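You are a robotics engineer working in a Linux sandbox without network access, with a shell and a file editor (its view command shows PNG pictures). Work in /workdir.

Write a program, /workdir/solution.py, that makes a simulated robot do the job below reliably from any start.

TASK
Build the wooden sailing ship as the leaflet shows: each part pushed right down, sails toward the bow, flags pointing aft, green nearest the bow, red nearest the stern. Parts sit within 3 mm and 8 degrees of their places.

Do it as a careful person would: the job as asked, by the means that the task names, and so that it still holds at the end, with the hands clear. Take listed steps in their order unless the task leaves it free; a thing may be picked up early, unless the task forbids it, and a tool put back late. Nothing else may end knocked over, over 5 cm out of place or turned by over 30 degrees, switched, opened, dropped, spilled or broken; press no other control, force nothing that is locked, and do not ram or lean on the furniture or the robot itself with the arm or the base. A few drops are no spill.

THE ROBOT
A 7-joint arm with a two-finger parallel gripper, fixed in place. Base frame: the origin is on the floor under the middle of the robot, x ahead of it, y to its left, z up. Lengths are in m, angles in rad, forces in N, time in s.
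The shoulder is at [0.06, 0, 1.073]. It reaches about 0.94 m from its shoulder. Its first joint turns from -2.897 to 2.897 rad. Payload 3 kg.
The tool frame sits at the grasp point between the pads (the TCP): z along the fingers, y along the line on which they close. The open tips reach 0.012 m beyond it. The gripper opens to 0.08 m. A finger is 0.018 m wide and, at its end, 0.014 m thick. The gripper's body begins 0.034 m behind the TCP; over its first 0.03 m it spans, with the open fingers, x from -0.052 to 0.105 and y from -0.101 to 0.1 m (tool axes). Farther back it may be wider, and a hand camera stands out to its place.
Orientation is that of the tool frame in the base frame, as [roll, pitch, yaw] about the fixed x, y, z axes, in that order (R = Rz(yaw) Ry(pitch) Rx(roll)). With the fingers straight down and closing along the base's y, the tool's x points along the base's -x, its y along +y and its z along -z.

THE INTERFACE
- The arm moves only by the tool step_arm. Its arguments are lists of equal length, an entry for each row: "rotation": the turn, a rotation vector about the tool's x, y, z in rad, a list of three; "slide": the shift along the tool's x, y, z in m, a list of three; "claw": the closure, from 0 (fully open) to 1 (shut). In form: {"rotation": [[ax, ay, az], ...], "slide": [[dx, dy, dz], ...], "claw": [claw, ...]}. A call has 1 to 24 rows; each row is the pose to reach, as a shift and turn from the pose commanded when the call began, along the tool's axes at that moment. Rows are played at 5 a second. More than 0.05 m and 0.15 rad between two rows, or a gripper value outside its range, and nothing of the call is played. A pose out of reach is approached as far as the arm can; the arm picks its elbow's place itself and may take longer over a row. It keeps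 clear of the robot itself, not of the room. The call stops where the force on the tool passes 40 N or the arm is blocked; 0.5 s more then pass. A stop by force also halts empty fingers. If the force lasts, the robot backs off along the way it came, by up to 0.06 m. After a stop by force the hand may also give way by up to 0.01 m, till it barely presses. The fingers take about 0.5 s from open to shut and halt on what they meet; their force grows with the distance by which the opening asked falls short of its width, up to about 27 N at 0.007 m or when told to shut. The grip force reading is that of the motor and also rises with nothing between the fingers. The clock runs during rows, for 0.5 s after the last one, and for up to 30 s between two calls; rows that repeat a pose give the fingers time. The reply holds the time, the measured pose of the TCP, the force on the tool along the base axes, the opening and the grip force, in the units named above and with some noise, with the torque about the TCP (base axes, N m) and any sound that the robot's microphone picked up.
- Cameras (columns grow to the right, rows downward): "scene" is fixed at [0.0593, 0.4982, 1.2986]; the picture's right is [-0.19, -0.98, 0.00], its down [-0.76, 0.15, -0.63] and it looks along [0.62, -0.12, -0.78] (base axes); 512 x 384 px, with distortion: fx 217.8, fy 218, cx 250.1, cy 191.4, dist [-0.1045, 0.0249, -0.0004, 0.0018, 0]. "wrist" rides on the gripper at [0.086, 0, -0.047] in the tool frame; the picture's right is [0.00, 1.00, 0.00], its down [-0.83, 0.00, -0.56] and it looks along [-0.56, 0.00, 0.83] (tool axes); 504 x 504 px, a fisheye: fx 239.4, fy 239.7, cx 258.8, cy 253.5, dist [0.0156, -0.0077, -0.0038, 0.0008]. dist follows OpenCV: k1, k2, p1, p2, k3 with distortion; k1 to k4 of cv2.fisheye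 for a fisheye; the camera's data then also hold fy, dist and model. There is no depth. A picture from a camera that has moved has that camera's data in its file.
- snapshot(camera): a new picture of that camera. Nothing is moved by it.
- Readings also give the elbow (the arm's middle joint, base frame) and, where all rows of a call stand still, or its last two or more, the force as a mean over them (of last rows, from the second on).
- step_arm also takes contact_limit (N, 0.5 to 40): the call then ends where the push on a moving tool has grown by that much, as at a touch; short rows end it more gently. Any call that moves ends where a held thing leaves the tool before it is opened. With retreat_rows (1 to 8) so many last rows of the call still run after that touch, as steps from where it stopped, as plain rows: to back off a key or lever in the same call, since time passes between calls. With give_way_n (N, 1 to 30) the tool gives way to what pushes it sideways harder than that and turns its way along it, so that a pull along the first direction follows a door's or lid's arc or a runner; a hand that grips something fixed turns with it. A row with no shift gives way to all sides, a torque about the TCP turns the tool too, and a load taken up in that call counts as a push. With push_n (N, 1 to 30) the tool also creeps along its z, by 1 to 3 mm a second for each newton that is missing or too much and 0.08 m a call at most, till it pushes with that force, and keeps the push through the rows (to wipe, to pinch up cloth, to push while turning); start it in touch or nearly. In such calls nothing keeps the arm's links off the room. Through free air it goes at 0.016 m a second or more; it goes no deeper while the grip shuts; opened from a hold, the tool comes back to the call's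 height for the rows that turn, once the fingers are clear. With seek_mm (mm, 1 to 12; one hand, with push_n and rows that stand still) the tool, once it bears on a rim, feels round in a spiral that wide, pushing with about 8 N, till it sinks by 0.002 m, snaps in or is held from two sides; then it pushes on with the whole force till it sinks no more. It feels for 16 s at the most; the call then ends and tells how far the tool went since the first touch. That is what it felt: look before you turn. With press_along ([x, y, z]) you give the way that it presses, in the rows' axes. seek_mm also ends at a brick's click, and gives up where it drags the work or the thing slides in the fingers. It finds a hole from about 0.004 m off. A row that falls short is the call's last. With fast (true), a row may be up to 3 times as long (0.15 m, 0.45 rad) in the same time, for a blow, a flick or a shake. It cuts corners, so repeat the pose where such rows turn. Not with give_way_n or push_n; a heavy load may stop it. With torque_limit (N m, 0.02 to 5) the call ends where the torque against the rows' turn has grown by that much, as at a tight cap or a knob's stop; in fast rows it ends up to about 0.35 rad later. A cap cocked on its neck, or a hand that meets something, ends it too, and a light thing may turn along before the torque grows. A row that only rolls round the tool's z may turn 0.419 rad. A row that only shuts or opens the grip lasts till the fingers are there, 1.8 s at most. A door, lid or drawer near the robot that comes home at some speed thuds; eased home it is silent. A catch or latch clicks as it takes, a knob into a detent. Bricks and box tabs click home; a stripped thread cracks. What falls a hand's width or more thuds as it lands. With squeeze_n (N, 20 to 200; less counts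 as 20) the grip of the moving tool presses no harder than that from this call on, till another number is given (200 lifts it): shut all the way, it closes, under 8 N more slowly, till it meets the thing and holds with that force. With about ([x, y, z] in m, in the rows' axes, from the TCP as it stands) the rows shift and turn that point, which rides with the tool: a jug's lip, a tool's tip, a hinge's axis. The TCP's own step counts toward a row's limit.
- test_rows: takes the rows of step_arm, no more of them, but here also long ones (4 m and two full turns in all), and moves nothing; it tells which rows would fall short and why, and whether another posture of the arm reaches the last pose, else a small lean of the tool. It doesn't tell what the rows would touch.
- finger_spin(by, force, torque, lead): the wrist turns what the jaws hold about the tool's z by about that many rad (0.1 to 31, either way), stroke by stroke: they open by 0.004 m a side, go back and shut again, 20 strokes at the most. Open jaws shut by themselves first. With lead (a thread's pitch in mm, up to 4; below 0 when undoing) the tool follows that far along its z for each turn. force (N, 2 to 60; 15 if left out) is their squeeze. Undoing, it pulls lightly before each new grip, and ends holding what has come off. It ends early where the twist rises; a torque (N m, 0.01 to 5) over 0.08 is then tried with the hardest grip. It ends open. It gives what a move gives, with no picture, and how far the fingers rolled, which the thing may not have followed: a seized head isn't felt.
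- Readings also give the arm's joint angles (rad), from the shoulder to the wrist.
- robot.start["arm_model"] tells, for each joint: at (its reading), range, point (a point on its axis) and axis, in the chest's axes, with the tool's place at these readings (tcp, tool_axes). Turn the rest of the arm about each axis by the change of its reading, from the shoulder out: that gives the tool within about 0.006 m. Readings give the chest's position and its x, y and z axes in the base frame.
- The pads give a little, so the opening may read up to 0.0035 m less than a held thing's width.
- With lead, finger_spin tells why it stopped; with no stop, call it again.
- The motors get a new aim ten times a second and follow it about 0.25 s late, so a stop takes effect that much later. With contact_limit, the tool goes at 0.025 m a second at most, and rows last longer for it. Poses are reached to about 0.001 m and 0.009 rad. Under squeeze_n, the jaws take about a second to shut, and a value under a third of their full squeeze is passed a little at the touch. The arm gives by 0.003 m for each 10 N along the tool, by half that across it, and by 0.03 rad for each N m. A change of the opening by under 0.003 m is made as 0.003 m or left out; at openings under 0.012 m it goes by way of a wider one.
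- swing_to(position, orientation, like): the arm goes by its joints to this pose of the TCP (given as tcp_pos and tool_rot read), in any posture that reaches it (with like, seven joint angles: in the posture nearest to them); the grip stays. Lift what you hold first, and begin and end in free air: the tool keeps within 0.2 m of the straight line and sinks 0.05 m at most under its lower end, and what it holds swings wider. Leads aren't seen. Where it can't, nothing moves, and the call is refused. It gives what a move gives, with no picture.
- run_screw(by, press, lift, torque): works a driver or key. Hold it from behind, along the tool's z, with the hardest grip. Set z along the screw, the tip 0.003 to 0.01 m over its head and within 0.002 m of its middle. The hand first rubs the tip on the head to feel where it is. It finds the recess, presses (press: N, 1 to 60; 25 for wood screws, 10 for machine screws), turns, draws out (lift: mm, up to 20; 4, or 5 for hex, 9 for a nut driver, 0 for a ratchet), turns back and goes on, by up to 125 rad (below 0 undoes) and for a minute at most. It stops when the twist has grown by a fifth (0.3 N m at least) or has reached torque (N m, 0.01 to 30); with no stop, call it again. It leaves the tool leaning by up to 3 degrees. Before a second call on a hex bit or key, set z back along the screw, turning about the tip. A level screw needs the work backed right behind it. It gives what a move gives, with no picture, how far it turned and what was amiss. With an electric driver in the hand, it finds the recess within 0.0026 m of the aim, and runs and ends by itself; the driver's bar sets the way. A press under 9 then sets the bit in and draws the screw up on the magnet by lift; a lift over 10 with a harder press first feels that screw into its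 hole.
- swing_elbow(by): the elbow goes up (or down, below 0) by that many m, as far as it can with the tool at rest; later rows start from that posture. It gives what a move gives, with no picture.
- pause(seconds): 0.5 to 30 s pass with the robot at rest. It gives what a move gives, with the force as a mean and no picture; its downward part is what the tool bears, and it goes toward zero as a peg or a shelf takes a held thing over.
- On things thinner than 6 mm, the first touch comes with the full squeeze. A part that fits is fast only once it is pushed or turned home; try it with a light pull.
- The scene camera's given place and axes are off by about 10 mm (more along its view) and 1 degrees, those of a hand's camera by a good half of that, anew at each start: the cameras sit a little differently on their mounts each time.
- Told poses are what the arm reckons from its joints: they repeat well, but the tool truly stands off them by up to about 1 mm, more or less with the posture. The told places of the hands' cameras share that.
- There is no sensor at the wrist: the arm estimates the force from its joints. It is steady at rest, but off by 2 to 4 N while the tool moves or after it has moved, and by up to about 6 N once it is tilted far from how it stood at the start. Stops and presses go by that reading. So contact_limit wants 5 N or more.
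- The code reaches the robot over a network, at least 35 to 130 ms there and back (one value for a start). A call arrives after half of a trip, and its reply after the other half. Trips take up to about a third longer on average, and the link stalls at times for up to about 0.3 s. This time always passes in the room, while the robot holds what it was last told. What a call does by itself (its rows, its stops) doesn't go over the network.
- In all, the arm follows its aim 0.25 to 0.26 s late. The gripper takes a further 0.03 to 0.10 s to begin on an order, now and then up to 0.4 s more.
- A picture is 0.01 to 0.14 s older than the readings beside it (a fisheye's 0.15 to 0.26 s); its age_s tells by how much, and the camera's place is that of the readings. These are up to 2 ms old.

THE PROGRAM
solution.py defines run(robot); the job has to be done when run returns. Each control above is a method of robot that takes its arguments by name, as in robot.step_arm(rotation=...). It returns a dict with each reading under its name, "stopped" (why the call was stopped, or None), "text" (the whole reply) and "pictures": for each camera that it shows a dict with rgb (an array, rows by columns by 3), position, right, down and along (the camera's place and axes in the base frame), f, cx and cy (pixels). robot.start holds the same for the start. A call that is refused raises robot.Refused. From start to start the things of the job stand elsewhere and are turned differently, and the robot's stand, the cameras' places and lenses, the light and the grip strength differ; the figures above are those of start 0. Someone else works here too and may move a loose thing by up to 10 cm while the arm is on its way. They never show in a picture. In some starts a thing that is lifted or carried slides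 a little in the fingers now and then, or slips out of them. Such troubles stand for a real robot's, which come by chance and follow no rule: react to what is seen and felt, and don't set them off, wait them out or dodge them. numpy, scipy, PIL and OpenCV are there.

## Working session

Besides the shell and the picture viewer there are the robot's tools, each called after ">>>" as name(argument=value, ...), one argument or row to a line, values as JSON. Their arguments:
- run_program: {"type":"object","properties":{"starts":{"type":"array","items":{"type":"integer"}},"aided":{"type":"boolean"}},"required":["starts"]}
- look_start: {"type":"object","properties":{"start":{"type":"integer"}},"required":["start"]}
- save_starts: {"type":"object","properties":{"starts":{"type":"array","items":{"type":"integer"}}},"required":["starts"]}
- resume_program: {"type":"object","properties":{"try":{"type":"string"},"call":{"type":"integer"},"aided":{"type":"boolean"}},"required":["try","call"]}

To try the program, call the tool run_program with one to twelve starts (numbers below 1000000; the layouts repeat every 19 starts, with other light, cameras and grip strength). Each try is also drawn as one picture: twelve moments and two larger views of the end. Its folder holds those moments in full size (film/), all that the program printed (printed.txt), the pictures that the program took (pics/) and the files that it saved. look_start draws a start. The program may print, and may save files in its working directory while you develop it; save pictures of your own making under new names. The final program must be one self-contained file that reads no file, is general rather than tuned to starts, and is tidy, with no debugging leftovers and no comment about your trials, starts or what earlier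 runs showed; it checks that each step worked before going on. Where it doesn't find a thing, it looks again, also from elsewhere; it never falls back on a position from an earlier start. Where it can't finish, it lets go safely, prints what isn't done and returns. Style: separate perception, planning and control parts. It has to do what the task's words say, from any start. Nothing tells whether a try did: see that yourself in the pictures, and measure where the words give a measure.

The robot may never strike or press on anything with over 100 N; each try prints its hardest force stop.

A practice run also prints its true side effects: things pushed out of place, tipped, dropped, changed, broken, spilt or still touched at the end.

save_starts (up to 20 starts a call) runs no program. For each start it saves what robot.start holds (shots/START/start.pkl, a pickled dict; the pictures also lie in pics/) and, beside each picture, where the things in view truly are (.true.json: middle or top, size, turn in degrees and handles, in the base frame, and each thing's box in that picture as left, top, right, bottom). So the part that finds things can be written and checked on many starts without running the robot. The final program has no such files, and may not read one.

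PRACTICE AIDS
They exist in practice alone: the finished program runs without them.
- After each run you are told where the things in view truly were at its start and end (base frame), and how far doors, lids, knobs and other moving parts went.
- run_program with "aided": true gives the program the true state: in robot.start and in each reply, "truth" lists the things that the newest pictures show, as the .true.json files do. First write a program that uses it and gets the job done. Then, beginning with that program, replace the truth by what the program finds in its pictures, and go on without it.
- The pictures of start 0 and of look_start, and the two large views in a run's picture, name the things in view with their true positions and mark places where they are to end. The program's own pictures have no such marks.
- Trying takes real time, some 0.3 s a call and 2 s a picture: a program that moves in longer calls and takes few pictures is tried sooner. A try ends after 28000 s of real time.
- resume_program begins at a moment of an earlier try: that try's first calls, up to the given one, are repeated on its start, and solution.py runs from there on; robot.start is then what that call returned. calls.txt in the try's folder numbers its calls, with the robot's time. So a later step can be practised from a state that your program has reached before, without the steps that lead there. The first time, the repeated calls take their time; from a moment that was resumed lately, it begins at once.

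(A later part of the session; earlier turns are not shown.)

>>> run_program(
  starts=[245,246,247,248,249,250,251,252],
)

```text
start 245: the program ran to its end; ended at 248 s after 178 calls; force stops 0; side effects: none; picture: runs/036_start245/film.png
truly, at the start (base frame, m): ship hull middle [0.504, 0.514, 0.791], turned -44.0 degrees; ship cabin middle [0.232, 0.437, 0.759], turned 2.0 degrees; ship helm middle [0.485, 0.296, 0.759], turned -143.0 degrees; lifeboat middle [0.148, 0.534, 0.748], turned 33.0 degrees; model cannon middle [0.426, 0.389, 0.751], turned 21.0 degrees; model cannon middle [0.763, 0.378, 0.751], turned 154.0 degrees; short mast middle [0.291, 0.786, 0.803], turned -52.0 degrees; large sail middle [0.165, 0.71, 0.747], turned 127.0 degrees; topmast middle [0.671, 0.247, 0.783], turned 148.0 degrees; small sail middle [0.545, 0.312, 0.748], turned 47.0 degrees; red flag middle [0.389, 0.276, 0.758], turned 114.0 degrees; long mast middle [0.26, 0.825, 0.813], turned -52.0 degrees; large sail middle [0.188, 0.608, 0.784], turned -30.0 degrees; topmast middle [0.853, 0.367, 0.783], turned -136.0 degrees; small sail middle [0.517, 0.16, 0.761], turned 42.0 degrees; yellow flag middle [0.325, 0.412, 0.758], turned 156.0 degrees
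truly, at the end (base frame, m): ship hull middle [0.504, 0.514, 0.791], turned -44.0 degrees; ship cabin middle [0.376, 0.638, 0.829], turned -44.0 degrees; ship helm middle [0.384, 0.63, 0.859], turned -45.0 degrees; lifeboat middle [0.148, 0.534, 0.748], turned 33.0 degrees; model cannon middle [0.426, 0.389, 0.751], turned 21.0 degrees; model cannon middle [0.763, 0.378, 0.751], turned 154.0 degrees; short mast middle [0.291, 0.786, 0.803], turned -52.0 degrees; large sail middle [0.165, 0.71, 0.747], turned 127.0 degrees; topmast middle [0.671, 0.247, 0.783], turned 148.0 degrees; small sail middle [0.545, 0.312, 0.748], turned 47.0 degrees; red flag middle [0.389, 0.276, 0.758], turned 114.0 degrees; long mast middle [0.26, 0.825, 0.813], turned -52.0 degrees; large sail middle [0.188, 0.608, 0.784], turned -30.0 degrees; topmast middle [0.853, 0.367, 0.783], turned -136.0 degrees; small sail middle [0.517, 0.16, 0.761], turned 42.0 degrees; yellow flag middle [0.325, 0.412, 0.758], turned 156.0 degrees
Trying again, as dropped for practice.
The ship is built.

start 246: the program ran to its end; ended at 453 s after 230 calls; force stops 0; side effects: kit cabin on the floor; picture: runs/036_start246/film.png
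truly, at the start (base frame, m): ship hull middle [0.459, 0.535, 0.791], turned -50.0 degrees; ship cabin middle [0.227, 0.57, 0.759], turned 8.0 degrees; ship helm middle [0.16, 0.518, 0.759], turned -141.0 degrees; lifeboat middle [0.351, 0.364, 0.748], turned 50.0 degrees; model cannon middle [0.405, 0.248, 0.751], turned 82.0 degrees; model cannon middle [0.447, 0.369, 0.751], turned -123.0 degrees; short mast middle [0.226, 0.779, 0.803], turned -55.0 degrees; large sail middle [0.027, 0.712, 0.754], turned 139.0 degrees; topmast middle [0.791, 0.341, 0.783], turned -144.0 degrees; small sail middle [0.49, 0.272, 0.748], turned 87.0 degrees; red flag middle [0.427, 0.429, 0.758], turned 161.0 degrees; long mast middle [0.198, 0.82, 0.813], turned -55.0 degrees; large sail middle [0.1, 0.654, 0.784], turned -57.0 degrees; topmast middle [0.677, 0.317, 0.783], turned 61.0 degrees; small sail middle [0.595, 0.201, 0.779], turned -43.0 degrees; yellow flag middle [0.35, 0.496, 0.758], turned -47.0 degrees
truly, at the end (base frame, m): ship hull middle [0.459, 0.535, 0.791], turned -50.0 degrees; ship cabin middle [0.625, -0.073, 0.028], turned 166.0 degrees; ship helm middle [0.16, 0.518, 0.759], turned -141.0 degrees; lifeboat middle [0.351, 0.364, 0.748], turned 50.0 degrees; model cannon middle [0.405, 0.248, 0.751], turned 82.0 degrees; model cannon middle [0.447, 0.369, 0.751], turned -123.0 degrees; short mast middle [0.226, 0.779, 0.803], turned -55.0 degrees; large sail middle [0.027, 0.712, 0.754], turned 139.0 degrees; topmast middle [0.791, 0.341, 0.783], turned -144.0 degrees; small sail middle [0.721, 0.41, 0.748], turned -60.0 degrees; red flag middle [0.427, 0.429, 0.758], turned 161.0 degrees; long mast middle [0.198, 0.82, 0.813], turned -55.0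 degrees; large sail middle [0.1, 0.654, 0.784], turned -57.0 degrees; topmast middle [0.677, 0.317, 0.783], turned 61.0 degrees; small sail middle [0.595, 0.201, 0.779], turned -43.0 degrees; yellow flag middle [0.35, 0.496, 0.758], turned -47.0 degrees
Trying again, as dropped for practice.
Stopped, as the practice time is over.
Not fitted: cabin, helm

start 247: the program ran to its end; ended at 311 s after 224 calls; force stops 0; side effects: none; picture: runs/036_start247/film.png
truly, at the start (base frame, m): ship hull middle [0.642, 0.427, 0.791], turned -41.0 degrees; ship cabin middle [0.364, 0.34, 0.759], turned 2.0 degrees; ship helm middle [0.425, 0.28, 0.759], turned -10.0 degrees; lifeboat middle [0.599, 0.156, 0.748], turned 35.0 degrees; model cannon middle [0.268, 0.394, 0.751], turned 77.0 degrees; model cannon middle [0.716, -0.062, 0.751], turned 5.0 degrees; short mast middle [0.446, 0.719, 0.803], turned -63.0 degrees; large sail middle [0.235, 0.64, 0.784], turned -35.0 degrees; topmast middle [0.475, 0.234, 0.783], turned -21.0 degrees; small sail middle [0.587, 0.169, 0.756], turned 80.0 degrees; red flag middle [0.614, 0.308, 0.758], turned -151.0 degrees; long mast middle [0.424, 0.764, 0.813], turned -63.0 degrees; large sail middle [0.28, 0.609, 0.784], turned -35.0 degrees; topmast middle [0.796, 0.197, 0.783], turned 24.0 degrees; small sail middle [0.716, 0.06, 0.779], turned -45.0 degrees; yellow flag middle [0.428, 0.418, 0.758], turned 174.0 degrees
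truly, at the end (base frame, m): ship hull middle [0.641, 0.427, 0.791], turned -41.0 degrees; ship cabin middle [0.506, 0.544, 0.829], turned -41.0 degrees; ship helm middle [0.515, 0.536, 0.859], turned 139.0 degrees; lifeboat middle [0.599, 0.156, 0.748], turned 35.0 degrees; model cannon middle [0.268, 0.394, 0.751], turned 77.0 degrees; model cannon middle [0.716, -0.062, 0.751], turned 5.0 degrees; short mast middle [0.446, 0.719, 0.803], turned -63.0 degrees; large sail middle [0.235, 0.64, 0.784], turned -35.0 degrees; topmast middle [0.475, 0.234, 0.783], turned -21.0 degrees; small sail middle [0.587, 0.169, 0.756], turned 80.0 degrees; red flag middle [0.614, 0.308, 0.758], turned -151.0 degrees; long mast middle [0.424, 0.764, 0.813], turned -63.0 degrees; large sail middle [0.28, 0.609, 0.784], turned -35.0 degrees; topmast middle [0.796, 0.197, 0.783], turned 24.0 degrees; small sail middle [0.716, 0.06, 0.779], turned -45.0 degrees; yellow flag middle [0.43, 0.441, 0.747], turned 169.0 degrees
Trying again, as dropped for practice.
Trying again, as dropped for practice.
The ship is built.

start 248: the program ran to its end; ended at 567 s after 265 calls; force stops 0; side effects: none; picture: runs/036_start248/film.png
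truly, at the start (base frame, m): ship hull middle [0.352, 0.564, 0.791], turned -38.0 degrees; ship cabin middle [0.155, 0.529, 0.759], turned -160.0 degrees; ship helm middle [-0.086, 0.754, 0.759], turned -3.0 degrees; lifeboat middle [0.446, 0.303, 0.748], turned -44.0 degrees; model cannon middle [0.242, 0.325, 0.751], turned 34.0 degrees; model cannon middle [0.199, 0.419, 0.751], turned -173.0 degrees; short mast middle [0.099, 0.82, 0.803], turned -44.0 degrees; large sail middle [-0.008, 0.708, 0.772], turned -91.0 degrees; topmast middle [0.649, 0.345, 0.783], turned -65.0 degrees; small sail middle [0.298, 0.239, 0.748], turned -165.0 degrees; red flag middle [0.378, 0.358, 0.758], turned 28.0 degrees; long mast middle [0.063, 0.854, 0.813], turned -44.0 degrees; large sail middle [-0.011, 0.645, 0.784], turned -43.0 degrees; topmast middle [0.344, 0.412, 0.783], turned -94.0 degrees; small sail middle [0.453, 0.207, 0.779], turned -42.0 degrees; yellow flag middle [0.288, 0.356, 0.758], turned 148.0 degrees
truly, at the end (base frame, m): ship hull middle [0.352, 0.564, 0.791], turned -38.0 degrees; ship cabin middle [0.146, 0.508, 0.769], turned 120.0 degrees; ship helm middle [-0.086, 0.754, 0.759], turned -3.0 degrees; lifeboat middle [0.446, 0.303, 0.748], turned -44.0 degrees; model cannon middle [0.242, 0.325, 0.751], turned 34.0 degrees; model cannon middle [0.106, 0.398, 0.751], turned -142.0 degrees; short mast middle [0.099, 0.82, 0.803], turned -44.0 degrees; large sail middle [-0.008, 0.708, 0.772], turned -91.0 degrees; topmast middle [0.649, 0.345, 0.783], turned -65.0 degrees; small sail middle [0.298, 0.239, 0.748], turned -165.0 degrees; red flag middle [0.378, 0.358, 0.758], turned 28.0 degrees; long mast middle [0.063, 0.854, 0.813],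 turned -44.0 degrees; large sail middle [-0.011, 0.645, 0.784], turned -43.0 degrees; topmast middle [0.344, 0.412, 0.783], turned -94.0 degrees; small sail middle [0.453, 0.207, 0.779], turned -42.0 degrees; yellow flag middle [0.288, 0.356, 0.758], turned 148.0 degrees
Trying again, as dropped for practice.
Trying again, as the part is gone.
Trying again, as the arm was stopped on its way.
Trying again, as the part slipped out of the fingers.
Trying again, as the part slipped out of the fingers.
Trying again, as the part slipped out of the fingers.
Stopped, as the practice time is over.
Not fitted: cabin, helm

start 249: the program ran to its end; ended at 534 s after 306 calls; force stops 0; side effects: kit cabin on the floor; picture: runs/036_start249/film.png
truly, at the start (base frame, m): ship hull middle [0.427, 0.492, 0.791], turned -45.0 degrees; ship cabin middle [0.19, 0.432, 0.759], turned 163.0 degrees; ship helm middle [0.514, 0.605, 0.759], turned 90.0 degrees; lifeboat middle [0.37, 0.381, 0.748], turned 141.0 degrees; model cannon middle [0.337, 0.305, 0.751], turned -113.0 degrees; model cannon middle [0.451, 0.261, 0.751], turned -170.0 degrees; short mast middle [0.226, 0.766, 0.803], turned -68.0 degrees; large sail middle [0.069, 0.694, 0.784], turned -55.0 degrees; topmast middle [0.659, 0.459, 0.783], turned 115.0 degrees; small sail middle [0.358, 0.196, 0.761], turned 110.0 degrees; red flag middle [0.409, 0.304, 0.758], turned -11.0 degrees; long mast middle [0.207, 0.813, 0.813], turned -68.0 degrees; large sail middle [0.1, 0.649, 0.784], turned -55.0 degrees; topmast middle [0.702, 0.29, 0.783], turned 83.0 degrees; small sail middle [0.517, 0.147, 0.779], turned -34.0 degrees; yellow flag middle [0.208, 0.566, 0.758], turned -90.0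 degrees
truly, at the end (base frame, m): ship hull middle [0.427, 0.492, 0.791], turned -45.0 degrees; ship helm middle [0.514, 0.605, 0.759], turned 90.0 degrees; lifeboat middle [0.37, 0.381, 0.748], turned 141.0 degrees; model cannon middle [0.337, 0.305, 0.751], turned -113.0 degrees; model cannon middle [0.451, 0.261, 0.751], turned -170.0 degrees; large sail middle [0.069, 0.694, 0.784], turned -55.0 degrees; topmast middle [0.659, 0.459, 0.783], turned 115.0 degrees; small sail middle [0.21, 0.457, 0.748], turned 151.0 degrees; red flag middle [0.409, 0.304, 0.758], turned -11.0 degrees; large sail middle [0.1, 0.649, 0.784], turned -55.0 degrees; topmast middle [0.702, 0.29, 0.783], turned 83.0 degrees; small sail middle [0.517, 0.147, 0.779], turned -34.0 degrees; yellow flag middle [0.208, 0.566, 0.758], turned -90.0 degrees; large sail middle [0.132, 0.604, 0.784], turned -55.0 degrees; topmast middle [0.65, 0.216, 0.783], turned -14.0 degrees; small sail middle [0.289, 0.444, 0.748], turned 30.0 degrees
Trying again, as dropped for practice.
Stopped, as the practice time is over.
Not fitted: cabin, helm

start 250: the program ran to its end; ended at 285 s after 180 calls; force stops 0; side effects: none; picture: runs/036_start250/film.png
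truly, at the start (base frame, m): ship hull middle [0.649, 0.155, 0.791], turned -90.0 degrees; ship cabin middle [0.465, 0.342, 0.759], turned 171.0 degrees; ship helm middle [0.438, 0.036, 0.759], turned -22.0 degrees; lifeboat middle [0.569, 0.372, 0.748], turned 81.0 degrees; model cannon middle [0.401, 0.316, 0.751], turned -24.0 degrees; model cannon middle [0.541, 0.16, 0.751], turned 44.0 degrees; short mast middle [0.629, 0.492, 0.803], turned -90.0 degrees; large sail middle [0.468, 0.604, 0.747], turned 83.0 degrees; topmast middle [0.562, 0.227, 0.783], turned -132.0 degrees; small sail middle [0.448, -0.064, 0.748], turned 115.0 degrees; red flag middle [0.463, 0.123, 0.758], turned 145.0 degrees; long mast middle [0.629, 0.542, 0.813], turned -90.0 degrees; large sail middle [0.447, 0.524, 0.757], turned -94.0 degrees; topmast middle [0.707, -0.185, 0.783], turned 172.0 degrees; small sail middle [0.509, -0.14, 0.779], turned -93.0 degrees; yellow flag middle [0.515, 0.095, 0.758], turned 144.0 degrees
truly, at the end (base frame, m): ship hull middle [0.649, 0.155, 0.791], turned -90.0 degrees; ship cabin middle [0.649, 0.334, 0.829], turned -90.0 degrees; ship helm middle [0.649, 0.322, 0.859], turned -90.0 degrees; lifeboat middle [0.569, 0.372, 0.748], turned 81.0 degrees; model cannon middle [0.401, 0.316, 0.751], turned -24.0 degrees; model cannon middle [0.541, 0.16, 0.751], turned 44.0 degrees; short mast middle [0.629, 0.492, 0.803], turned -90.0 degrees; large sail middle [0.468, 0.604, 0.747], turned 83.0 degrees; topmast middle [0.562, 0.227, 0.783], turned -132.0 degrees; small sail middle [0.448, -0.064, 0.748], turned 115.0 degrees; red flag middle [0.463, 0.123, 0.758], turned 145.0 degrees; long mast middle [0.629, 0.542, 0.813], turned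 -90.0 degrees; large sail middle [0.447, 0.524, 0.757], turned -94.0 degrees; topmast middle [0.707, -0.185, 0.783], turned 172.0 degrees; small sail middle [0.509, -0.14, 0.779], turned -93.0 degrees; yellow flag middle [0.515, 0.095, 0.758], turned 144.0 degrees
Trying again, as dropped for practice.
The ship is built.

start 251: the program ran to its end; ended at 486 s after 265 calls; force stops 0; side effects: kit cabin on the floor; picture: runs/036_start251/film.png
truly, at the start (base frame, m): ship hull middle [0.408, 0.494, 0.791], turned -38.0 degrees; ship cabin middle [0.107, 0.547, 0.759], turned 112.0 degrees; ship helm middle [0.013, 0.544, 0.759], turned 58.0 degrees; lifeboat middle [0.415, 0.322, 0.748], turned 108.0 degrees; model cannon middle [0.301, 0.448, 0.751], turned 124.0 degrees; model cannon middle [0.237, 0.407, 0.751], turned 127.0 degrees; short mast middle [0.152, 0.762, 0.803], turned -57.0 degrees; large sail middle [-0.025, 0.707, 0.784], turned -29.0 degrees; topmast middle [0.542, 0.52, 0.783], turned 25.0 degrees; small sail middle [0.366, 0.239, 0.748], turned 38.0 degrees; red flag middle [0.28, 0.343, 0.758], turned -144.0 degrees; long mast middle [0.125, 0.804, 0.813], turned -57.0 degrees; large sail middle [0.023, 0.679, 0.784], turned -29.0 degrees; topmast middle [0.348, 0.371, 0.783], turned -27.0 degrees; small sail middle [0.51, 0.174, 0.779], turned -44.0 degrees; yellow flag middle [0.176, 0.435, 0.758], turned -123.0 degrees
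truly, at the end (base frame, m): ship hull middle [0.408, 0.494, 0.791], turned -38.0 degrees; ship helm middle [0.013, 0.544, 0.759], turned 58.0 degrees; lifeboat middle [0.415, 0.322, 0.748], turned 108.0 degrees; model cannon middle [0.301, 0.448, 0.751], turned 124.0 degrees; model cannon middle [0.237, 0.407, 0.751], turned 127.0 degrees; short mast middle [0.152, 0.762, 0.803], turned -57.0 degrees; large sail middle [-0.025, 0.707, 0.784], turned -29.0 degrees; topmast middle [0.542, 0.52, 0.783], turned 25.0 degrees; small sail middle [0.692, 0.371, 0.748], turned -180.0 degrees; red flag middle [0.28, 0.343, 0.758], turned -144.0 degrees; long mast middle [0.125, 0.804, 0.813], turned -57.0 degrees; large sail middle [0.023, 0.679, 0.784], turned -29.0 degrees; topmast middle [0.348, 0.371, 0.783], turned -27.0 degrees; small sail middle [0.51, 0.174, 0.779], turned -44.0 degrees; yellow flag middle [0.178, 0.435, 0.758], turned -91.0 degrees; short mast middle [0.179, 0.72, 0.803], turned -57.0 degrees
Trying again, as dropped for practice.
Stopped, as the practice time is over.
Not fitted: cabin, helm

start 252: the program ran to its end; ended at 367 s after 224 calls; force stops 0; side effects: none; picture: runs/036_start252/film.png
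truly, at the start (base frame, m): ship hull middle [0.38, 0.467, 0.791], turned -45.0 degrees; ship cabin middle [0.166, 0.419, 0.759], turned 42.0 degrees; ship helm middle [0.41, 0.608, 0.759], turned 75.0 degrees; lifeboat middle [0.486, 0.513, 0.748], turned -88.0 degrees; model cannon middle [0.34, 0.319, 0.751], turned -178.0 degrees; model cannon middle [0.597, 0.323, 0.751], turned -34.0 degrees; short mast middle [0.186, 0.784, 0.803], turned -33.0 degrees; large sail middle [0.014, 0.688, 0.784], turned -38.0 degrees; topmast middle [0.471, 0.046, 0.783], turned -131.0 degrees; small sail middle [0.328, 0.249, 0.748], turned -135.0 degrees; red flag middle [0.239, 0.354, 0.758], turned -153.0 degrees; long mast middle [0.144, 0.811, 0.813], turned -33.0 degrees; large sail middle [0.058, 0.654, 0.784], turned -38.0 degrees; topmast middle [0.549, 0.423, 0.783], turned 44.0 degrees; small sail middle [0.479, 0.184, 0.779], turned -57.0 degrees; yellow flag middle [0.231, 0.447, 0.758], turned 170.0 degrees
truly, at the end (base frame, m): ship hull middle [0.379, 0.466, 0.791], turned -45.0 degrees; ship cabin middle [0.253, 0.593, 0.829], turned -45.0 degrees; ship helm middle [0.261, 0.585, 0.859], turned -45.0 degrees; lifeboat middle [0.486, 0.513, 0.748], turned -88.0 degrees; model cannon middle [0.34, 0.319, 0.751], turned -178.0 degrees; model cannon middle [0.597, 0.323, 0.751], turned -34.0 degrees; short mast middle [0.186, 0.784, 0.803], turned -33.0 degrees; large sail middle [0.014, 0.688, 0.784], turned -38.0 degrees; topmast middle [0.471, 0.046, 0.783], turned -131.0 degrees; small sail middle [0.328, 0.249, 0.748], turned -135.0 degrees; red flag middle [0.239, 0.354, 0.758], turned -153.0 degrees; long mast middle [0.144, 0.811, 0.813], turned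 -33.0 degrees; large sail middle [0.058, 0.654, 0.784], turned -38.0 degrees; topmast middle [0.549, 0.423, 0.783], turned 44.0 degrees; small sail middle [0.479, 0.184, 0.779], turned -57.0 degrees; yellow flag middle [0.144, 0.336, 0.747], turned -31.0 degrees
Trying again, as dropped for practice.
Trying again, as dropped for practice.
The ship is built.
```

```bash
cd /workdir; for s in 245 246 247 248; do echo "== $s"; ls runs/036_start$s | tr '\n' ' '; echo; f=$(ls runs/036_start$s/log* 2>/dev/null | head -1); [ -z "$f" ] && f=runs/036_start$s/printed.txt; cut -c1-210 $f | grep -v "press\|base\|again" | head -70; done
```

```text
== 245
calls.txt film film.png log.txt pics printed.txt solution.py state.pkl 
   0 c0 p0 /workdir/runs/036_start245 2 True
  32 c22 p11 hull 0.87 [486.9 530.5 740.2|0.0 0.0 -43.9] [-1.6 2.2 -3.2|0.1 0.4 -0.7]
  82 c65 p32 found 23 lacking []
  82 c65 p32 checkpoint cpu 65 mem 209/397
  82 c65 p32 MOVE cabin@233,437 -> cabin direct 0.1 w60 tilt 0
 118 c69 p34   seen 0.72 [-0.3 0.3 -0.2|-0.1 -0.1 -0.3] 
 118 c69 p34   hull 0.84 False [-0.9 2.2 -0.0|0.0 -0.0 -0.3]
 126 c77 p37   pinch 0.83 open 59.3 1 [0.0 -0.4 -0.1|0.2 -0.0 -0.0]
 130 c80 p38   held 0.85 square [-0.1 -0.4 0.1|-0.2 -0.3 0.1] 
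 133 c81 p38 DROP cabin [254.0 440.6 830.0|-93.7 89.9 -46.3] up 0.55
 135 c83 p38 TROUBLE dropped for practice
 135 c83 p38 checkpoint cpu 71 mem 209/397
 135 c83 p38 search [0.254  0.4405 0.83  ]
 148 c95 p44 found ['cabin@268,460'] lacking []
 148 c95 p44 checkpoint cpu 76 mem 209/397
 148 c95 p44 MOVE cabin@268,460 -> cabin direct 0.2 w60 tilt 0
 157 c99 p46   seen 0.74 [-0.0 -0.3 0.0|-0.1 -0.1 0.1] 
 166 c107 p49   pinch 0.86 open 59.3 1 [0.1 0.3 0.0|0.2 -0.0 -0.1]
 169 c110 p50   held 0.87 square [0.3 -0.1 -0.5|-0.3 -0.0 0.2] 
 191 c130 p55   SEATED cabin
 191 c130 p55   sits cabin@377,638 0.63 2 [0.2 -0.2 -0.1|0.1 -0.8 -0.1] 
 191 c130 p55 checkpoint cpu 81 mem 209/397
 191 c130 p55 MOVE helm@486,295 -> helm direct 0.6 w16 tilt 0
 198 c134 p57   seen 0.67 [0.9 0.3 -0.1|0.0 -0.0 2.0] 
 207 c142 p60   pinch 0.75 open 15.2 1 [-0.0 -0.6 -0.3|-0.3 -0.2 0.0]
 210 c145 p61   held 0.87 square [0.1 -0.2 0.4|0.0 0.1 -0.0] 
 232 c165 p66   SEATED helm
 232 c165 p66   sits helm@385,628 0.42 2 [-1.0 1.1 -0.7|1.2 3.4 -1.8] 
 232 c165 p66 checkpoint cpu 85 mem 209/397
 244 c177 p72   sits helm@384,629 0.54 4 [-0.3 -0.1 1.0|1.3 2.6 -0.6] 
 244 c177 p72 checkpoint cpu 88 mem 209/397
== 246
calls.txt film film.png log.txt pics printed.txt solution.py state.pkl 
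   0 c0 p0 /workdir/runs/036_start246 2 True
  32 c22 p11 hull 0.84 [443.1 554.9 740.2|-0.0 -0.0 -50.0] [-2.9 3.9 -4.7|-0.5 0.7 -0.1]
  79 c65 p32 found 23 lacking []
  79 c65 p32 checkpoint cpu 82 mem 208/398
  79 c65 p32 MOVE cabin@226,571 -> cabin direct 0.4 w60 tilt 9
 115 c69 p34   seen 0.59 [-0.3 0.5 0.1|-0.1 0.1 -0.2] 
 124 c77 p37   pinch 0.83 open 59.3 1 [0.2 -0.4 -0.3|-0.3 0.1 -0.3]
 127 c80 p38   held 0.84 square [0.4 0.5 -0.7|0.2 0.2 -0.1] 
 130 c81 p38 DROP cabin [268.0 563.2 894.2|94.3 -89.1 -25.0] up 0.56
 133 c83 p38   SAYS heard: thud, thud
 133 c83 p38 TROUBLE dropped for practice
 133 c83 p38 checkpoint cpu 88 mem 209/398
 133 c83 p38 search [0.2679 0.5632 0.8943]
 144 c95 p44 found [] lacking ['cabin']
 144 c95 p44 found [] lacking ['cabin']
 144 c95 p44 checkpoint cpu 133 mem 218/398
 215 c137 p65 found [] lacking ['cabin']
 215 c137 p65 checkpoint cpu 215 mem 230/405
 215 c137 p65 MOVE small sail a-43 r0@491,272 -> None  6.0 w29 tilt 13
 250 c141 p67   seen 0.66 [0.0 0.4 0.6|-0.2 0.0 -0.3] 
 259 c149 p70   pinch 0.18 open 17.7 2 [-1.9 2.0 -0.1|13.4 11.5 0.6]
 262 c152 p71   held 0.71 askew [-1.0 2.5 -0.2|13.3 11.3 0.8] 
 283 c165 p74   laid small sail a-19 r-2@252,541 0.41 [8.6 -0.3 -8.6|-2.6 23.2 1.1] 
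 283 c165 p74 checkpoint cpu 229 mem 230/405
 283 c165 p74 search [0.25094844 0.53143019 0.74666634]
 295 c177 p80 found ['small sail a-43 r0@251,544'] lacking ['cabin']
 295 c177 p80 found [] lacking ['cabin']
 295 c177 p80 search [0.4905821  0.27201731 0.74684556]
 337 c189 p86 found [] lacking ['cabin']
 337 c189 p86 found [] lacking ['cabin']
 337 c189 p86 checkpoint cpu 304 mem 255/405
 337 c189 p86 MOVE small sail a-43 r0@251,544 -> None  5.0 w18 tilt 2
 372 c193 p88   seen 0.62 [0.1 -0.4 -0.6|-0.1 0.1 -0.2] 
 380 c201 p91   pinch 0.85 open 17.7 1 [0.1 -0.7 -0.3|0.2 0.0 0.4]
 383 c204 p92   held 0.80 square [0.7 0.2 -0.5|-0.0 -0.1 0.0] 
 407 c217 p95   laid small sail a-43 r0@720,412 0.66 [0.7 0.1 0.1|-0.4 0.0 -0.4] 
 407 c217 p95 checkpoint cpu 313 mem 255/405
 407 c217 p95 search [0.25086845 0.54401768 0.7473871 ]
 421 c229 p101 found [] lacking ['cabin']
 421 c229 p101 found [] lacking ['cabin']
 421 c229 p101 checkpoint cpu 354 mem 255/405
== 247
calls.txt film film.png log.txt pics printed.txt solution.py state.pkl 
   0 c0 p0 /workdir/runs/036_start247 2 True
  29 c20 p10 hull 0.86 [622.1 444.8 740.1|0.0 0.0 -40.6] [-1.0 0.3 0.7|-0.6 0.1 -0.2]
  29 c20 p10   elbow [ 0.171  0.873  0.721  1.335 -0.581  1.161 -2.978]
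  78 c64 p31 found 23 lacking []
  78 c64 p31 checkpoint cpu 54 mem 247/400
  78 c64 p31 MOVE cabin@363,341 -> cabin direct 0.1 w58 tilt 0
 113 c68 p33   seen 0.73 [0.0 -0.6 -0.1|-0.1 0.0 0.1] 
 113 c68 p33   hull 0.73 False [-0.7 2.4 0.0|0.0 -0.0 -0.0]
 122 c76 p36   pinch 0.94 open 56.8 1 [0.6 -0.6 0.1|0.0 0.1 -0.1]
 125 c79 p37   held 0.92 square [0.5 0.0 0.0|-0.0 0.6 0.0] 
 128 c80 p37 DROP cabin [411.1 354.1 896.9|2.1 -147.4 -81.2] up 0.52
 130 c82 p37 TROUBLE dropped for practice
 130 c82 p37 checkpoint cpu 58 mem 247/400
 130 c82 p37 search [0.4111 0.3541 0.8969]
 143 c94 p43   audit yellow flag@428,419 0.03 4
 143 c94 p43 found ['cabin@356,387', 'yellow flag a13 r89@429,442'] lacking []
 143 c94 p43 checkpoint cpu 65 mem 209/400
 143 c94 p43 search [0.42767942 0.41930339 0.75738797]
 160 c106 p49 checkpoint cpu 68 mem 209/400
 160 c106 p49 MOVE cabin@356,387 -> cabin direct 0.1 w58 tilt 0
 167 c110 p51   seen 0.71 [0.3 0.2 0.1|-0.1 0.0 -0.0] 
 167 c110 p51   hull 0.79 False [-0.5 2.4 -0.0|0.0 -0.0 -0.1]
 176 c118 p54   pinch 0.92 open 56.8 1 [0.2 -0.2 -0.2|0.4 0.1 0.0]
 179 c121 p55   held 0.88 square [0.2 0.0 0.5|-0.1 -0.4 -0.1] 
 182 c122 p55 DROP cabin [434.1 396.7 834.2|-85.3 104.0 -66.9] up 0.50
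 184 c124 p55 TROUBLE dropped for practice
 184 c124 p55 checkpoint cpu 72 mem 209/400
 184 c124 p55 search [0.4341 0.3967 0.8342]
 197 c136 p61 found ['cabin@468,411'] lacking []
 197 c136 p61 checkpoint cpu 77 mem 209/400
 197 c136 p61 MOVE cabin@468,411 -> cabin direct 0.2 w60 tilt 9
 207 c140 p63   seen 0.73 [-0.1 -0.2 -0.4|-0.0 0.0 0.1] 
 216 c148 p66   pinch 0.86 open 59.2 1 [-0.4 0.6 -0.1|0.2 -0.3 0.3]
 219 c151 p67   held 0.87 square [-0.4 0.4 -0.7|0.0 -0.3 -0.1] 
 244 c172 p72   SEATED cabin
 244 c172 p72   sits cabin@506,547 0.66 2 [0.4 -1.3 -0.4|-2.0 0.4 0.0] 
 244 c172 p72 checkpoint cpu 83 mem 209/400
 244 c172 p72 MOVE helm@424,282 -> helm direct 2.0 w16 tilt 18
 253 c177 p74   seen 0.63 [-0.6 0.1 0.4|3.9 0.8 0.6] 
 264 c185 p77   pinch 0.92 open 15.2 1 [-0.1 0.4 -0.1|-0.1 0.4 -0.3]
 267 c188 p78   held 0.92 square [0.2 0.1 0.1|-0.0 0.1 0.0] 
 292 c210 p83   SEATED helm
 292 c210 p83   sits helm@514,538 0.30 2 [0.6 0.5 1.2|2.4 1.2 -0.3] 
 292 c210 p83 checkpoint cpu 88 mem 209/400
 308 c223 p89   sits helm@514,537 0.36 4 [0.6 0.6 -0.4|0.2 -0.3 -1.4] 
 308 c223 p89 checkpoint cpu 90 mem 209/400
== 248
calls.txt film film.png log.txt pics printed.txt solution.py state.pkl 
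   0 c0 p0 /workdir/runs/036_start248 2 True
  32 c22 p11 hull 0.83 [333.5 578.9 740.1|-0.0 -0.0 -38.4] [1.6 -2.7 -8.2|-0.6 0.4 -0.4]
  79 c65 p32 found 23 lacking []
  79 c65 p32 checkpoint cpu 59 mem 242/408
  79 c65 p32 MOVE cabin@156,529 -> cabin direct 0.1 w58 tilt 0
 115 c69 p34   seen 0.73 [0.2 -0.1 -0.0|0.1 -0.2 -0.1] 
 115 c69 p34   hull 0.70 False [0.1 2.9 0.0|0.0 0.0 0.3]
 123 c77 p37   pinch 0.84 open 57.1 1 [-0.0 -0.7 0.1|0.1 0.2 -0.2]
 126 c80 p38   held 0.77 square [-0.0 -0.5 -0.2|0.0 0.2 0.1] 
 130 c81 p38 DROP cabin [184.6 532.7 876.4|20.6 -116.3 -47.1] up 0.38
 132 c83 p38 TROUBLE dropped for practice
 132 c83 p38 checkpoint cpu 63 mem 242/408
 132 c83 p38 search [0.1846 0.5327 0.8764]
 145 c95 p44 found ['cabin a168 r0@116,675'] lacking []
 145 c95 p44 checkpoint cpu 75 mem 242/408
 145 c95 p44 MOVE cabin a168 r0@116,675 -> cabin  20.3 w58 tilt 2
 181 c98 p45   elbow [ 0.792  0.775  0.73   1.777 -0.623  0.866 -2.21 ]
 184 c101 p46   seen 0.45 [0.3 -0.1 1.3|0.0 -0.8 0.1] 
 194 c109 p49   pinch 0.52 open 53.8 1 [0.1 1.0 0.0|-0.1 1.2 0.3]
 197 c112 p50   held 0.81 askew [-0.1 -0.5 0.3|-0.0 0.8 0.4] 
 236 c126 p53   laid cabin a168 r0@142,483 0.39 [19.5 -0.4 3.9|0.1 -23.3 -0.3] 
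 236 c126 p53 checkpoint cpu 126 mem 242/408
 236 c126 p53 search [0.15253795 0.48920337 0.75677058]
 249 c138 p59 found ['cabin a168 r0@142,483'] lacking []
 249 c138 p59 checkpoint cpu 145 mem 242/408
 249 c138 p59 MOVE cabin a168 r0@142,483 -> cabin  9.9 w58 tilt 48
 281 c142 p61   seen 0.46 [0.0 -0.1 -0.4|0.0 -0.1 -179.9] 
 281 c142 p61 checkpoint cpu 155 mem 242/408
 281 c142 p61 MOVE cabin a-168 r0@142,483 -> cabin  9.0 w58 tilt 24
 299 c147 p63   seen 0.53 [0.4 -0.0 0.4|-0.1 0.4 -0.1] 
 303 c150 p64 TROUBLE the part is gone
 303 c150 p64 checkpoint cpu 165 mem 242/408
 303 c150 p64 search [0.14252309 0.48282737 0.75663073]
 316 c163 p70 found ['cabin a168 r0@142,483'] lacking []
 316 c163 p70 checkpoint cpu 181 mem 242/408
 316 c163 p70 MOVE cabin a168 r0@142,483 -> cabin  9.9 w58 tilt 48
 345 c167 p72   seen 0.52 [0.3 -0.1 -0.3|0.1 -1.0 0.3] 
 345 c167 p72   audit cannon@200,419 0.00 2
 345 c167 p72 checkpoint cpu 191 mem 242/408
 345 c167 p72 search [0.19976436 0.41900156 0.7506772 ]
 361 c180 p78 found ['cannon@107,398'] lacking []
 361 c180 p78 checkpoint cpu 196 mem 242/408
 361 c180 p78 MOVE cabin a167 r0@142,482 -> cabin  10.2 w58 tilt 14
 380 c185 p80   seen 0.50 [0.0 0.2 -0.4|0.2 1.0 -0.2] 
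 389 c193 p83   pinch 0.68 open 57.4 1 [-0.3 0.2 -0.4|-0.1 0.0 -0.1]
 392 c195 p83 STOP stopped in row 4: the held thing left the tool; the commanded pose is now the measured one [144.9 484.8 798.0|168.7 45.3 -23.1]
 392 c195 p83 TROUBLE the arm was stopped on its way
 392 c195 p83 checkpoint cpu 206 mem 242/408
 397 c196 p83 TROUBLE the part slipped out of the fingers
 397 c196 p83 checkpoint cpu 211 mem 242/408
 397 c196 p83 search [0.1447 0.4845 0.8034]
 411 c208 p89 found ['cabin a168 r0@141,479'] lacking []
 411 c208 p89 checkpoint cpu 226 mem 258/408
 411 c208 p89 MOVE cabin a168 r0@141,479 -> cabin  13.5 w66 tilt 30
 446 c212 p91   seen 0.54 [0.1 0.7 -0.5|-0.9 0.1 -0.1] 
 446 c212 p91   hull 0.56 False [-1.0 2.5 -0.0|0.0 0.0 -0.6]
 454 c220 p94   pinch 0.54 open 61.9 1 [-0.5 -1.0 0.2|-0.2 1.1 -0.1]
 458 c223 p95   held 0.85 askew [-0.1 -1.8 -0.2|0.0 1.2 0.1] 
 477 c224 p95 STOP stopped in row 20: the held thing left the tool; the commanded pose is now the measured one [182.0 444.7 824.3|-36.3 -140.8 -39.0]
 477 c224 p95 TROUBLE the part slipped out of the fingers
 477 c224 p95 checkpoint cpu 264 mem 258/408
 477 c224 p95 search [0.182  0.4447 0.8243]
 491 c236 p101 found ['cabin a169 r0@157,532'] lacking []
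 491 c236 p101 checkpoint cpu 282 mem 260/408
 491 c236 p101 MOVE cabin a169 r0@157,532 -> cabin  15.0 w58 tilt 16
 524 c240 p103   seen 0.52 [1.2 -0.4 0.9|-0.4 -0.8 0.2] 
 524 c240 p103   hull 0.60 False [-0.1 2.8 -0.0|0.0 -0.0 0.2]
 533 c248 p106   pinch 0.85 open 57.4 1 [0.0 -0.4 -0.2|0.2 0.2 -0.3]
 536 c251 p107   held 0.76 square [0.1 -0.4 -0.5|0.1 0.2 -0.1] 
 549 c252 p107 STOP stopped in row 13: the held thing left the tool; the commanded pose is now the measured one [157.8 478.5 813.7|124.8 -72.2 58.2]
```

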